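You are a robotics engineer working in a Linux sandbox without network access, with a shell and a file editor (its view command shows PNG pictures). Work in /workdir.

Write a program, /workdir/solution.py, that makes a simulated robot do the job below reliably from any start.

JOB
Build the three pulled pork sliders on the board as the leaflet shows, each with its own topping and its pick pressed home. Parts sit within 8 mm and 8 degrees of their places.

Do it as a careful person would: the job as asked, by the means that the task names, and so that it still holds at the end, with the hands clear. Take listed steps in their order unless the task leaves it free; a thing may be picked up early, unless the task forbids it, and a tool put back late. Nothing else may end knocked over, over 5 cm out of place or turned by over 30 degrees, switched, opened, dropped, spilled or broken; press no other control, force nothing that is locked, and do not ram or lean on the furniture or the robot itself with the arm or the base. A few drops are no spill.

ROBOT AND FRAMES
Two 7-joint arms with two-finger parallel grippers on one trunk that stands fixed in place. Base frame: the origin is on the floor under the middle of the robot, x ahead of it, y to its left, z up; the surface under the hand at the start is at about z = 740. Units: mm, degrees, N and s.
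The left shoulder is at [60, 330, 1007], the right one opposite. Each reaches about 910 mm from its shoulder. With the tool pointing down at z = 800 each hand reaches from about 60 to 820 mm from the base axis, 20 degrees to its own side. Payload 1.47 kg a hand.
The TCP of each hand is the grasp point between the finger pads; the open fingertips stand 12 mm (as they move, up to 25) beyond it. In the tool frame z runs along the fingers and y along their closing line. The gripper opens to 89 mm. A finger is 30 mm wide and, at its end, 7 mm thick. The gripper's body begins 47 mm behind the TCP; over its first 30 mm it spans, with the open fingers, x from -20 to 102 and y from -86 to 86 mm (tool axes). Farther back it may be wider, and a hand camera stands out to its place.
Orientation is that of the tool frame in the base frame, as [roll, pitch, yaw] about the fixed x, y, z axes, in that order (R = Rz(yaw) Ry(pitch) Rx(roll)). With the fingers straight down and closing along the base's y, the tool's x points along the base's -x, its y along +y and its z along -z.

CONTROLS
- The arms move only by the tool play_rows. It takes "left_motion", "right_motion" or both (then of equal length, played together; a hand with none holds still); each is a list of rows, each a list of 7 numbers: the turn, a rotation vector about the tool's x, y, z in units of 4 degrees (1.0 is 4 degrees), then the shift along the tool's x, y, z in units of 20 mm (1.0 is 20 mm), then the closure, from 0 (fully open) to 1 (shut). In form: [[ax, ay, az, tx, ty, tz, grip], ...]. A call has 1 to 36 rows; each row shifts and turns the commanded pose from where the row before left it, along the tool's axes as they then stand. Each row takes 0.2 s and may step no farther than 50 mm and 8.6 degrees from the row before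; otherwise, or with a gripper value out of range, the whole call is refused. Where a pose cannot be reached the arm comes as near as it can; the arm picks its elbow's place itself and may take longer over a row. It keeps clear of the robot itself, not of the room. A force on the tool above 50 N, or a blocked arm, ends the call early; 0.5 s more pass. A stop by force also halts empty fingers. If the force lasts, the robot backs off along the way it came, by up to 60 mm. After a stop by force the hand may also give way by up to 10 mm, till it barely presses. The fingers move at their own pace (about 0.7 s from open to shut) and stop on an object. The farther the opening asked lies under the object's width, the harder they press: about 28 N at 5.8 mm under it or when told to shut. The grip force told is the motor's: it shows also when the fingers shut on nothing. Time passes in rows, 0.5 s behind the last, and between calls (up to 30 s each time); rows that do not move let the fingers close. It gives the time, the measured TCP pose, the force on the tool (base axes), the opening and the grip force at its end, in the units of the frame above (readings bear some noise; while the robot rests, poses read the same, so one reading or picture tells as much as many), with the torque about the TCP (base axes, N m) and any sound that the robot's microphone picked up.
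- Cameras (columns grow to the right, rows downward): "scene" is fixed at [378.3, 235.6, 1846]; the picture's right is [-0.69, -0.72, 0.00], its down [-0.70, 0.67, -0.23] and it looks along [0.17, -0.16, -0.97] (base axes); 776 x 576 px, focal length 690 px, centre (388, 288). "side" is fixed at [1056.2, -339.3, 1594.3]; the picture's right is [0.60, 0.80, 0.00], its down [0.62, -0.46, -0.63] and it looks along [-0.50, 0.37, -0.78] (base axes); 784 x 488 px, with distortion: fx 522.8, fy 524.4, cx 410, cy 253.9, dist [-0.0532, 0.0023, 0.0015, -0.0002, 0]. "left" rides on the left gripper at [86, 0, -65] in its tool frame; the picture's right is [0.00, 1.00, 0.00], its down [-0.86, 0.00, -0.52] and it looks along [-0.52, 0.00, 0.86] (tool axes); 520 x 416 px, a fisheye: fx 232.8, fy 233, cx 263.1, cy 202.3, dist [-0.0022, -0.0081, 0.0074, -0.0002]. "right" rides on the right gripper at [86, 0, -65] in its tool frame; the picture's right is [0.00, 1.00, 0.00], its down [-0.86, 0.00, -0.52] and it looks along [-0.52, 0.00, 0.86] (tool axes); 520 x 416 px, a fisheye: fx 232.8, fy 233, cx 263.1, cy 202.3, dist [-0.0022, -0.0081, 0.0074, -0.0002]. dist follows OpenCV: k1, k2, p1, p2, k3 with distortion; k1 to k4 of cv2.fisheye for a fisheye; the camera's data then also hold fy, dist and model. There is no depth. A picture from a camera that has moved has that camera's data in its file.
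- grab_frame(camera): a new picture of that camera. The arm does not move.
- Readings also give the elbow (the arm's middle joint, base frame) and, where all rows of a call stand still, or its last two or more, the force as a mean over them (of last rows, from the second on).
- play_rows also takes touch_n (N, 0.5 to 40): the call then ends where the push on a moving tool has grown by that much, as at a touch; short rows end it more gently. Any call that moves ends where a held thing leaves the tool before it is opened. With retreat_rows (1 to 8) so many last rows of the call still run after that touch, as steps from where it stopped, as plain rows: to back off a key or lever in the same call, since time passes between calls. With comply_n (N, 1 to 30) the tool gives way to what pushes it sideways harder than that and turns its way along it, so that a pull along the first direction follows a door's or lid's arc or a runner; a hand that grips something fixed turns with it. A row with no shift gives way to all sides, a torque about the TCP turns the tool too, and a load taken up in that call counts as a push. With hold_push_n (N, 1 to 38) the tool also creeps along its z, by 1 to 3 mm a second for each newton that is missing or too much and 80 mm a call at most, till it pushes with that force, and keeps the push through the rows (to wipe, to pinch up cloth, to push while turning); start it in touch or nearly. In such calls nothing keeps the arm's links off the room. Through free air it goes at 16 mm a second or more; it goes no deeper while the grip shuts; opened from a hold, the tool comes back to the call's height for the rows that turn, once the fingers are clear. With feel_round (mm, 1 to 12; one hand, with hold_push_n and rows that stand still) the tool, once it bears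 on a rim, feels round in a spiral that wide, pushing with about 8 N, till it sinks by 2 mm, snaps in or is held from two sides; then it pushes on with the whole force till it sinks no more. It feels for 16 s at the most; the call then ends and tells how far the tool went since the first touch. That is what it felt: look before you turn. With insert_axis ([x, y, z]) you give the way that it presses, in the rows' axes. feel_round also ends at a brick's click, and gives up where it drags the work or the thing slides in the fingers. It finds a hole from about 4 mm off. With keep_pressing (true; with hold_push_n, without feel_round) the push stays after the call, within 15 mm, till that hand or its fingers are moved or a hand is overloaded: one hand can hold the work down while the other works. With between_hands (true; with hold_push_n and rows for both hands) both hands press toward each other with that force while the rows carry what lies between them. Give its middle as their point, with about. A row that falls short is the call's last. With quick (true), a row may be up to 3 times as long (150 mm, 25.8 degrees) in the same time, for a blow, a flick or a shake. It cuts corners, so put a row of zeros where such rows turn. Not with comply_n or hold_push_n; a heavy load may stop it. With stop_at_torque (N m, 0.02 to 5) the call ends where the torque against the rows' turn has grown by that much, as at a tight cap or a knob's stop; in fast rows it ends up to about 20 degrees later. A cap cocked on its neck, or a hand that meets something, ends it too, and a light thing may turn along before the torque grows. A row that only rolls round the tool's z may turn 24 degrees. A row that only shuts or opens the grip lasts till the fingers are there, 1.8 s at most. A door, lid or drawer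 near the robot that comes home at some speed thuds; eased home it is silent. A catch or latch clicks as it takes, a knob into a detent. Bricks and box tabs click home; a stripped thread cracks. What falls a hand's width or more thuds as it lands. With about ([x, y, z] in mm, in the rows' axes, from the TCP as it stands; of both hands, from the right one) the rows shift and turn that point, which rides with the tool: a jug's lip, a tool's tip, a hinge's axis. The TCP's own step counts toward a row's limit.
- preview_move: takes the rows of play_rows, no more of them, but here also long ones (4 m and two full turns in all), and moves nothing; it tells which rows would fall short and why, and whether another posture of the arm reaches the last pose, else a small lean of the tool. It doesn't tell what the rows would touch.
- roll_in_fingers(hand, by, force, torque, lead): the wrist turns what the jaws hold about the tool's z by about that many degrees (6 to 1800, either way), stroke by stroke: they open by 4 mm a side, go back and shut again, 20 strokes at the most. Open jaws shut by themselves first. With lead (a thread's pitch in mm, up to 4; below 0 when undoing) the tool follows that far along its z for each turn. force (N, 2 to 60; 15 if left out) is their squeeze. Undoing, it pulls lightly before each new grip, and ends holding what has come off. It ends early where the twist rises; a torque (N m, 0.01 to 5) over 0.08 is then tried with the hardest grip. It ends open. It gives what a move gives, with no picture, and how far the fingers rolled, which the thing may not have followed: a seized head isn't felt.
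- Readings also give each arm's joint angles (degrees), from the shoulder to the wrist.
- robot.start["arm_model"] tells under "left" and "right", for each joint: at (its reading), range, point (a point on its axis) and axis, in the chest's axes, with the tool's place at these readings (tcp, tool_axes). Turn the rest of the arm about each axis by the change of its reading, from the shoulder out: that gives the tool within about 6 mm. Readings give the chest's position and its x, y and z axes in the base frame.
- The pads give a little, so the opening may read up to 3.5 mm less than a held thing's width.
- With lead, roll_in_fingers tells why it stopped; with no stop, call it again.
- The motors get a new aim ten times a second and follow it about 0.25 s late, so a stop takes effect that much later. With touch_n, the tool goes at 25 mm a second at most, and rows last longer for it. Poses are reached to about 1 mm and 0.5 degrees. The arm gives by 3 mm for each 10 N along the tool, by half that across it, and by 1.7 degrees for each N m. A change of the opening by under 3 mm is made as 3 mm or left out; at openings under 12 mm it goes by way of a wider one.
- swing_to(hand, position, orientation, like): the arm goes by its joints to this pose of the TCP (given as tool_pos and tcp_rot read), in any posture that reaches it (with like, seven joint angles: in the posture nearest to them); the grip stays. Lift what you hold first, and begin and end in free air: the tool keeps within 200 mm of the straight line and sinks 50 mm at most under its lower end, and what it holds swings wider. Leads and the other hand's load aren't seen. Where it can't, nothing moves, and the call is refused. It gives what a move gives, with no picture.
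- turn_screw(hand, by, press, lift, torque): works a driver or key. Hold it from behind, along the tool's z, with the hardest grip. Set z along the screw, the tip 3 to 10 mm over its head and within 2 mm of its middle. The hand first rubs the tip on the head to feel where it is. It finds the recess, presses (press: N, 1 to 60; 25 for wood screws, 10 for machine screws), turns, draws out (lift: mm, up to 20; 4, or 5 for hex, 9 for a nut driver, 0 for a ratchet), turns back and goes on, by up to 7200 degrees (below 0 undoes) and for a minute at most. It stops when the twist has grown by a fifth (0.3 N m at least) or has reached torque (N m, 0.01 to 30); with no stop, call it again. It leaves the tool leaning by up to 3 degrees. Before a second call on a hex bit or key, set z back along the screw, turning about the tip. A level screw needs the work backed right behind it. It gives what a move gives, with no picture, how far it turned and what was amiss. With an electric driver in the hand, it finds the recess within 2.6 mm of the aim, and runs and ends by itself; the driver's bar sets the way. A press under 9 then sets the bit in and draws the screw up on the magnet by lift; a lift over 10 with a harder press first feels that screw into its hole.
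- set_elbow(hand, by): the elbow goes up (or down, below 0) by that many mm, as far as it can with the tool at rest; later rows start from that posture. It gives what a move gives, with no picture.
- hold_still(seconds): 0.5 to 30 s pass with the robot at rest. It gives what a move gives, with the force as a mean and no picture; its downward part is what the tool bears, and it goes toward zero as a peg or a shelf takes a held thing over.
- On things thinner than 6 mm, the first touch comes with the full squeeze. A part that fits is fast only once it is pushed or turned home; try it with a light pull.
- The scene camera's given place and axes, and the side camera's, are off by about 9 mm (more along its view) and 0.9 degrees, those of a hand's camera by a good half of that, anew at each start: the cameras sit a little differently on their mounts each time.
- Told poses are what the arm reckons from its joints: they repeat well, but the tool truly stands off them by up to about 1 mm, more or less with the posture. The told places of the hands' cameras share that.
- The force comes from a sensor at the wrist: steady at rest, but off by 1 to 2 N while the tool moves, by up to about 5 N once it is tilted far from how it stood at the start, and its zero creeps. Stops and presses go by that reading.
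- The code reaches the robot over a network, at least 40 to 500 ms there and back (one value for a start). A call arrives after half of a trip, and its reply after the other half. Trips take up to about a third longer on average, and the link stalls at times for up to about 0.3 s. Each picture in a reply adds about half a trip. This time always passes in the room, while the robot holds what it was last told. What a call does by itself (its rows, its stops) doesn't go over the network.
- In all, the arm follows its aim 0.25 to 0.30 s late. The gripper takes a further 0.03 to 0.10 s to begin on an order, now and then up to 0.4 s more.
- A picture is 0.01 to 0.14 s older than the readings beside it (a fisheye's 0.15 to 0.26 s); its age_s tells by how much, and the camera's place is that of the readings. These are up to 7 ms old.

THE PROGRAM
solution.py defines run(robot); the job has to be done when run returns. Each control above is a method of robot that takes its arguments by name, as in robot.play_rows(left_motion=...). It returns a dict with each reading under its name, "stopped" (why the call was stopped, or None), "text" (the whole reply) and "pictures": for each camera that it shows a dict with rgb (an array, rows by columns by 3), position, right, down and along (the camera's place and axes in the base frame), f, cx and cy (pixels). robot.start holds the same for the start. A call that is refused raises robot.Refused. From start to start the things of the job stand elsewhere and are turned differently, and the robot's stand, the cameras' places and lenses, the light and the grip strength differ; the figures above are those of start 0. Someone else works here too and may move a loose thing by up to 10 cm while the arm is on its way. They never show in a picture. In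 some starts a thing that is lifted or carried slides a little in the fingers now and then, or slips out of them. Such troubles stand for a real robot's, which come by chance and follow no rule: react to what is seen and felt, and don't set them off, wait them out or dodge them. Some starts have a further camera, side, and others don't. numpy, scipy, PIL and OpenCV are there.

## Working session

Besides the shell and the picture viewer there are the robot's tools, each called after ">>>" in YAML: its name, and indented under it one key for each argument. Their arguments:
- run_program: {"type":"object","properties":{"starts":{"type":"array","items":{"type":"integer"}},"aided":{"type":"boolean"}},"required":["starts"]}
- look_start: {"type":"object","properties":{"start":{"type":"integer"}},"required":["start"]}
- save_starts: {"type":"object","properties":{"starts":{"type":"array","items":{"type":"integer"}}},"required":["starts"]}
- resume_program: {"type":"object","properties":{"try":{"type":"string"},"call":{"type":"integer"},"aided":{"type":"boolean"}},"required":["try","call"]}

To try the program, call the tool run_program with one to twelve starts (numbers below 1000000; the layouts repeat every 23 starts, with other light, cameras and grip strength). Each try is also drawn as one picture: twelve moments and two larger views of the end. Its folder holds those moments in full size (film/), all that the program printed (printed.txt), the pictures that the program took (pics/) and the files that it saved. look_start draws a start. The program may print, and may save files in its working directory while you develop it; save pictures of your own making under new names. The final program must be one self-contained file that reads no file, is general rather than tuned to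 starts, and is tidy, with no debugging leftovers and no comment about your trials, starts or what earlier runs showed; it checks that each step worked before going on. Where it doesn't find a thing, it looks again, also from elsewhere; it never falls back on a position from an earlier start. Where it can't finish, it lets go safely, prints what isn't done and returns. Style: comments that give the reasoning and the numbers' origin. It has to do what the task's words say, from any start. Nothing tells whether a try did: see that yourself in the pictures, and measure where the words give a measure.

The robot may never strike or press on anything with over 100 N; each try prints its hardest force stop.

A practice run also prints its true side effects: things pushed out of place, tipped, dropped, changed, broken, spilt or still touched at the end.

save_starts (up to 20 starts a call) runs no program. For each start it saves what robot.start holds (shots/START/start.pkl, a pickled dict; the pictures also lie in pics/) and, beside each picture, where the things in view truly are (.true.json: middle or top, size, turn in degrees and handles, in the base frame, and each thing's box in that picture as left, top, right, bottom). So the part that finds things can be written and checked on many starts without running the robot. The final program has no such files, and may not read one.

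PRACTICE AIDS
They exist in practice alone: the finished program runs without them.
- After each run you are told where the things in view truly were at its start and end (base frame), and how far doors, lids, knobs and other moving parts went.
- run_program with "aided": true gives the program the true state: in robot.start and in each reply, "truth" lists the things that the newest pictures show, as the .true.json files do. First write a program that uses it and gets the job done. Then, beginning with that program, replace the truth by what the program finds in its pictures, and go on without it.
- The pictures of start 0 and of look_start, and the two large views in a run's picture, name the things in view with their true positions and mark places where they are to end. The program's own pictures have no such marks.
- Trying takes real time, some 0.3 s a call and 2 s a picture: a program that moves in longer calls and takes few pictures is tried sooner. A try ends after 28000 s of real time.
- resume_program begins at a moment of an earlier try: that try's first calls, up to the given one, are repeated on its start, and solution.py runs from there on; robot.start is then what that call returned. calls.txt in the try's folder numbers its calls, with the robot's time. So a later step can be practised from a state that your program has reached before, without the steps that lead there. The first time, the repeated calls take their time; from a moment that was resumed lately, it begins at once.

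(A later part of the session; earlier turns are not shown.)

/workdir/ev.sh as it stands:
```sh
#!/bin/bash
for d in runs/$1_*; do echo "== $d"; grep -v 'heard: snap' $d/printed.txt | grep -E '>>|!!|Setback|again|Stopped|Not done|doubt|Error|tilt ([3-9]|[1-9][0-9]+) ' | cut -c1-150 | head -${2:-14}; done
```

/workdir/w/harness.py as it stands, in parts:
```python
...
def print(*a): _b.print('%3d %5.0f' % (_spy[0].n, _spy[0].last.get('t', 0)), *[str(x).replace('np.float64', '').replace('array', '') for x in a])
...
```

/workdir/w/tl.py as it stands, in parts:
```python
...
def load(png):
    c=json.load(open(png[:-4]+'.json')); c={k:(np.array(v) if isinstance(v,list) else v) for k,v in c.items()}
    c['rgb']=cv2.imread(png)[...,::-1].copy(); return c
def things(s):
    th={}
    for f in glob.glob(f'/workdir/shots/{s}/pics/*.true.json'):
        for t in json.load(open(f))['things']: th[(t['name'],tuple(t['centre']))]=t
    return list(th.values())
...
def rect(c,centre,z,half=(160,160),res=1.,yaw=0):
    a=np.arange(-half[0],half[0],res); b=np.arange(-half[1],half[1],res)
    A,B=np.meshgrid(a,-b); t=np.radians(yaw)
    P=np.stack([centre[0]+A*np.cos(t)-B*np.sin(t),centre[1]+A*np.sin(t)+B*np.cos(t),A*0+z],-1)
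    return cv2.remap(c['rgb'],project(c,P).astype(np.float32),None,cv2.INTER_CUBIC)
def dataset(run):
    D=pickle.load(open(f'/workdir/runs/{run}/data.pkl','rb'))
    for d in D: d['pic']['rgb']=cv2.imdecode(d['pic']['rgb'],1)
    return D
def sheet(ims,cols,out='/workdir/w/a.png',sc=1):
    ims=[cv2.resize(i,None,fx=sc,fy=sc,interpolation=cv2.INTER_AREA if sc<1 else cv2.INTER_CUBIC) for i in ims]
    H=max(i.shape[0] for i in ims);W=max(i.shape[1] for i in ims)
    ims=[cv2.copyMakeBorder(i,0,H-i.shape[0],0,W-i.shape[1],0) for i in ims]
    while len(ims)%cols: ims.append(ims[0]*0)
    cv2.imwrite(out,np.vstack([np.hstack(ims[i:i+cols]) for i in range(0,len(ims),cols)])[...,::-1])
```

>>> resume_program:
  try: "038_start35"
  call: 60
  aided: true

```text
start 35: the program ran to its end; ended at 642 s after 367 calls; force stops 0; side effects: none; picture: runs/040_start35/film.png
truly, at the start (base frame, mm): slider board middle [559.0, 111.0, 749.0], turned -156.0 degrees; bun bottom middle [548.0, 463.0, 752.0], turned -68.0 degrees; pulled pork portion middle [667.0, -151.0, 753.0], turned -83.0 degrees; coleslaw portion middle [453.0, -193.0, 749.0], turned -85.0 degrees; bun top middle [635.0, 499.0, 757.0], turned -68.0 degrees; bun bottom middle [580.0, 385.0, 752.0], turned -68.0 degrees; pulled pork portion middle [678.0, -235.0, 753.0], turned -83.0 degrees; pickle slice middle [459.0, -271.0, 749.0], turned -85.0 degrees; bun top middle [667.0, 420.0, 757.0], turned -68.0 degrees; bun bottom middle [612.0, 306.0, 752.0], turned -68.0 degrees; pulled pork portion middle [689.0, -319.0, 753.0], turned -83.0 degrees; onion slice middle [447.0, -116.0, 749.0], turned -85.0 degrees; bun top middle [699.0, 341.0, 757.0], turned -68.0 degrees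; yellow pick middle [768.0, 14.0, 777.0], turned -98.0 degrees; green pick middle [761.0, -30.0, 777.0], turned -98.0 degrees; purple pick middle [774.0, 59.0, 777.0], turned -98.0 degrees
truly, at the end (base frame, mm): slider board middle [590.0, 65.0, 749.0], turned -155.0 degrees; bun bottom middle [668.0, 105.0, 766.0], turned -76.0 degrees; pulled pork portion middle [668.0, 106.0, 783.0], turned -68.0 degrees; coleslaw portion middle [670.0, 102.0, 797.0], turned -139.0 degrees; bun top middle [511.0, 29.0, 815.0], turned -115.0 degrees; bun bottom middle [589.0, 65.0, 766.0], turned -101.0 degrees; pulled pork portion middle [588.0, 66.0, 783.0], turned -59.0 degrees; pickle slice middle [590.0, 67.0, 796.0], turned -58.0 degrees; bun top middle [589.0, 66.0, 815.0], turned -104.0 degrees; bun bottom middle [509.0, 29.0, 766.0], turned -62.0 degrees; pulled pork portion middle [511.0, 29.0, 783.0], turned -42.0 degrees; onion slice middle [510.0, 28.0, 797.0], turned -76.0 degrees; bun top middle [672.0, 103.0, 815.0], turned -91.0 degrees; yellow pick middle [672.0, 103.0, 838.0], turned -98.0 degrees; green pick middle [589.0, 66.0, 837.0], turned -85.0 degrees; purple pick middle [511.0, 29.0, 838.0], turned -80.0 degrees
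                                                                                                                                                                                                                                                                                                                                                                                                                                                                                                                                                                                                                                                                                                                                                                                                                                                                                                                                                                                                                                                                                                                                                                                                                                                                                                                                                                                                                                                                                                                                                                                                                                                                                                                                                                                                                                                                                                                                                                                                                                                                                                                                                                                                                                                                                                                                                                                                                                                                                                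                                                                                                  .
```

```bash
cd /workdir && head -24 runs/040_start35/printed.txt | cut -c1-150; ./ev.sh 040
```

```text
 67   104   found bun bottom [547.5 463.6 741.8] on 744.0 miss 0.1 swell 0.6 support 1.00
 69   108   grip 51.6 2.1 [-0.9  0.3  2. ]
 71   113    ~ held bun bottom [581.0, 166.0, 778.0] tilt 0 pic 3
 71   113   site in doubt None
 76   120    ~ held bun bottom [590.0, 162.0, 894.0] tilt 0 pic 4
 78   122    ~ held bun bottom [622.0, 121.0, 894.0] tilt 0 pic 5
 80   124    ~ held bun bottom [613.0, 124.0, 778.0] tilt 0 pic 6
 80   124   below None
 80   124   held (([0.2, 0. , 0. ]), (-2.1), (0.77)) 51.3 2.4
 87   132    ~ AT bun bottom [670.0, 103.0, 766.0] tilt 0 pic 7
 87   132   inspect 0 bun bottom [0.1 0.5] swell -1.0 support 1.00
 92   138   found bun bottom [579.  384.8 739.6] on 744.0 miss 0.2 swell 0.5 support 1.00
 94   142   grip 51.3 2.7 [-0.7  0.4  1.6]
 96   146    ~ held bun bottom [533.0, 93.0, 776.0] tilt 0 pic 10
 96   146   below None
 96   146   held (([-0.2,  0.4,  0. ]), (-1.9), (0.92)) 51.3 2.5
103   154    ~ AT bun bottom [589.0, 65.0, 766.0] tilt 0 pic 11
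103   154   inspect 1 bun bottom [-1.   0.2] swell -0.8 support 1.00
108   160   found bun bottom [608.6 285.1 741.6] on 744.0 miss 0.4 swell 0.8 support 1.00
110   165   grip 50.7 3.0 [-0.5  0.7  1.7]
112   168    ~ held bun bottom [458.0, 63.0, 777.0] tilt 0 pic 14
112   168   below None
112   168   held (([-1. , -0.3,  0. ]), (-2.0), (0.96)) 50.7 2.6
119   177    ~ AT bun bottom [509.0, 29.0, 766.0] tilt 0 pic 15
== runs/040_start35
 71   113   site in doubt None
176   261    >> stopped in row 16 (right hand): the held thing left the tool; the commanded (45.6, 0.0, [616.5, 64.2, 834.5])
177   262 Setback: the coleslaw slipped out of the fingers
183   274    ~ AT coleslaw portion [667.0, 47.0, 763.0] tilt 180 pic 30
215   326    ~ AT coleslaw portion [494.0, 601.0, 745.0] tilt 180 pic 38
221   338    >> stopped in row 9 (left hand): the force on the tool changed by as much as w (47.7, 5.1, [510.9, 612.3, 775.5])
```

```bash
cd /workdir && for d in runs/*; do grep -H -m2 'AT slider board' $d/printed.txt 2>/dev/null | cut -c6-110; done | tail -30
```

```text
037_start33/printed.txt:188   364    ~ AT slider board [562.0, 37.0, 749.0] tilt 0 pic 49
038_start35/printed.txt: 49    78    ~ AT slider board [590.0, 65.0, 749.0] tilt 0 pic 15
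```

```bash
cd /workdir && grep -n -B8 -A10 'AT slider board' runs/037_start33/printed.txt | cut -c1-140; grep -l '~ AT' runs/*/printed.txt | wc -l; for d in runs/03[16]_*; do echo $d; grep -E '~ AT .*, (749|752|753|757|777).0\]' $d/printed.txt | head -2 | cut -c1-90; done
```

```text
33-152   294    ~ AT bun top [481.0, 593.0, 753.0] tilt 180 pic 41
34-160   307   tumbled [479.3 592.7 763.7] lean 11 towards 88 score 0.78
35-166   318   free spot [340. -85. 740.] 79.14930466464259
36-171   328   grip 50.9 2.7 [-1.3  0.8 -1.3]
37-175   340    >> stopped in row 6 (left hand): the force on the tool changed by as much as w (50.9, 1.7, [337.5, -82.3, 773.0])
38-178   345   grip 50.9 2.4 [-3.3  1.7  0.8]
39-182   355    >> stopped in row 8 (left hand): the force on the tool changed by as much as w (50.9, 2.2, [349.7, -98.7, 779.7])
40-184   359 Setback: the bun bottom does not come to lie face up
41:188   364    ~ AT slider board [562.0, 37.0, 749.0] tilt 0 pic 49
42-188   364    ~ AT bun bottom [521.0, 273.0, 752.0] tilt 0 pic 49
43-188   364    ~ AT bun bottom [609.0, 114.0, 766.0] tilt 0 pic 49
44-188   364    ~ AT bun top [372.0, -131.0, 753.0] tilt 0 pic 49
45-196   376   tumbled [ 370.3 -130.5  744.2] lean 0 towards -154 score 0.81
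46-202   388   free spot [349. -40. 740.] 23.249262278845638
47-207   400   grip 51.3 2.6 [-0.9  1.3  0.9]
48-214   413   grip 51.3 2.0 [-3.3  1.9  0.2]
49-224   438    ~ AT bun top [381.0, -81.0, 753.0] tilt 180 pic 57
50-232   450   tumbled [381.2 -80.6 759.5] lean 3 towards -166 score 0.79
51-240   464   free spot [368.  64. 740.] 20.525157476851568
58
runs/031_start0
runs/031_start2
runs/031_start21
243   371    ~ AT green pick [780.0, 32.0, 777.0] tilt 0 pic 64
runs/031_start22
runs/031_start7
 55   105    ~ AT bun bottom [617.0, 289.0, 752.0] tilt 0 pic 18
188   354    ~ AT onion slice [511.0, -166.0, 752.0] tilt 17 pic 50
runs/036_start23
runs/036_start24
runs/036_start25
171   264    ~ AT coleslaw portion [542.0, -176.0, 749.0] tilt 0 pic 46
runs/036_start26
runs/036_start27
runs/036_start28
runs/036_start29
105   163    ~ AT pulled pork portion [689.0, -377.0, 753.0] tilt 0 pic 30
runs/036_start30
257   480    ~ AT bun top [590.0, 171.0, 753.0] tilt 0 pic 65
303   566    ~ AT bun top [535.0, 539.0, 753.0] tilt 0 pic 77
```

>>> look_start:
  start: 35

```text
t: 0.0
left_tool_pos: [421.0, 282.3, 1025.5]
left_tcp_rot: [180.0, 0.0, 180.0]
left_wrist_force: [0.0, 0.0, 0.0]
left_moment: [0.0, 0.0, 0.0]
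left_finger_gap: 88.8
left_finger_force: 0.1
left_joint angles: [56.1, -30.1, -39.4, 128.4, -19.1, 76.6, -154.7]
left_elbow: [25.1, 440.9, 1281.0]
right_tool_pos: [452.7, -93.6, 998.7]
right_tcp_rot: [180.0, 0.0, -179.9]
right_wrist_force: [0.0, 0.0, 0.0]
right_moment: [0.0, 0.0, 0.0]
right_finger_gap: 88.8
right_finger_force: 0.1
right_joint angles: [25.2, -3.2, 5.7, 115.3, 0.4, 67.9, -149.4]
right_elbow: [89.9, -310.0, 1302.0]
chest position: [-0.0, 0.0, 1006.9]
chest axes: [[1.0, 0.0, 0.0], [0.0, 1.0, 0.0], [0.0, 0.0, 1.0]]
pictures: runs/041_start35/pics/000_scene.png, runs/041_start35/pics/000_right.png, runs/041_start35/pics/000_left.png, runs/041_start35/pics/000_side.png
```

View /workdir/runs/041_start35/pics/000_scene.png

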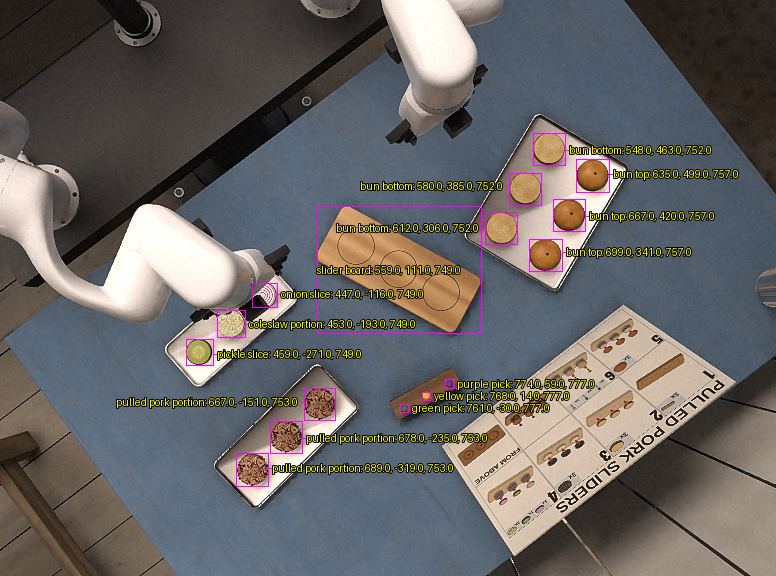

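```bash
cd /workdir && ls runs/041_start35/pics; python3 - <<'E'
import json
d=json.load(open('shots/35/pics/000_scene.true.json'))
print(d.keys())
for k in d:
    if k!='things': print(k,d[k])
print(d['things'][0]); print(d['things'][3])
E
```

```text
000_left.json
000_left.png
000_right.json
000_right.png
000_scene.json
000_scene.png
000_side.json
000_side.png
dict_keys(['time_s', 'things'])
time_s 0.0
{'name': 'slider board', 'centre': [559.0, 111.0, 749.0], 'size': [290.0, 116.0, 18.0], 'yaw': -156.0, 'tilt': 0, 'foot_top_z': [740.0, 758.0], 'box': [317, 206, 481, 333]}
{'name': 'coleslaw portion', 'centre': [453.0, -193.0, 749.0], 'size': [50.0, 50.0, 10.0], 'yaw': -85.0, 'tilt': 0, 'foot_top_z': [744.0, 754.0], 'box': [217, 310, 245, 337]}
```

```bash
cd /workdir && python3 - <<'E'
import sys; sys.path.insert(0,'w')
from tl import *
print([(s,[t['yaw'] for t in things(s) if 'board' in t['name']][0]) for s in range(23)])
D=dataset('040_start35')
best=None
for i,d in enumerate(D):
    if d['cam']!='scene':
        p=d['pic']; 
        if p['position'][2]>990: 
            k=np.hypot(p['position'][0]-900,p['position'][1]-200)
            if best is None or k<best[0]: best=(k,i)
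print(best)
c=load('shots/35/pics/000_scene.png')
a=rect(c,(915,215),740,(230,150),0.35,-95)
sheet([a],1)
E
```

```text
[(0, -109.0), (1, 40.0), (2, -84.0), (3, -31.0), (4, -169.0), (5, -54.0), (6, 151.0), (7, -133.0), (8, 31.0), (9, -93.0), (10, 56.0), (11, -150.0), (12, -156.0), (13, -162.0), (14, 20.0), (15, 37.0), (16, -162.0), (17, 68.0), (18, -148.0), (19, 125.0), (20, 21.0), (21, -23.0), (22, 179.0)]
(np.float64(196.31123248556102), 77)
```

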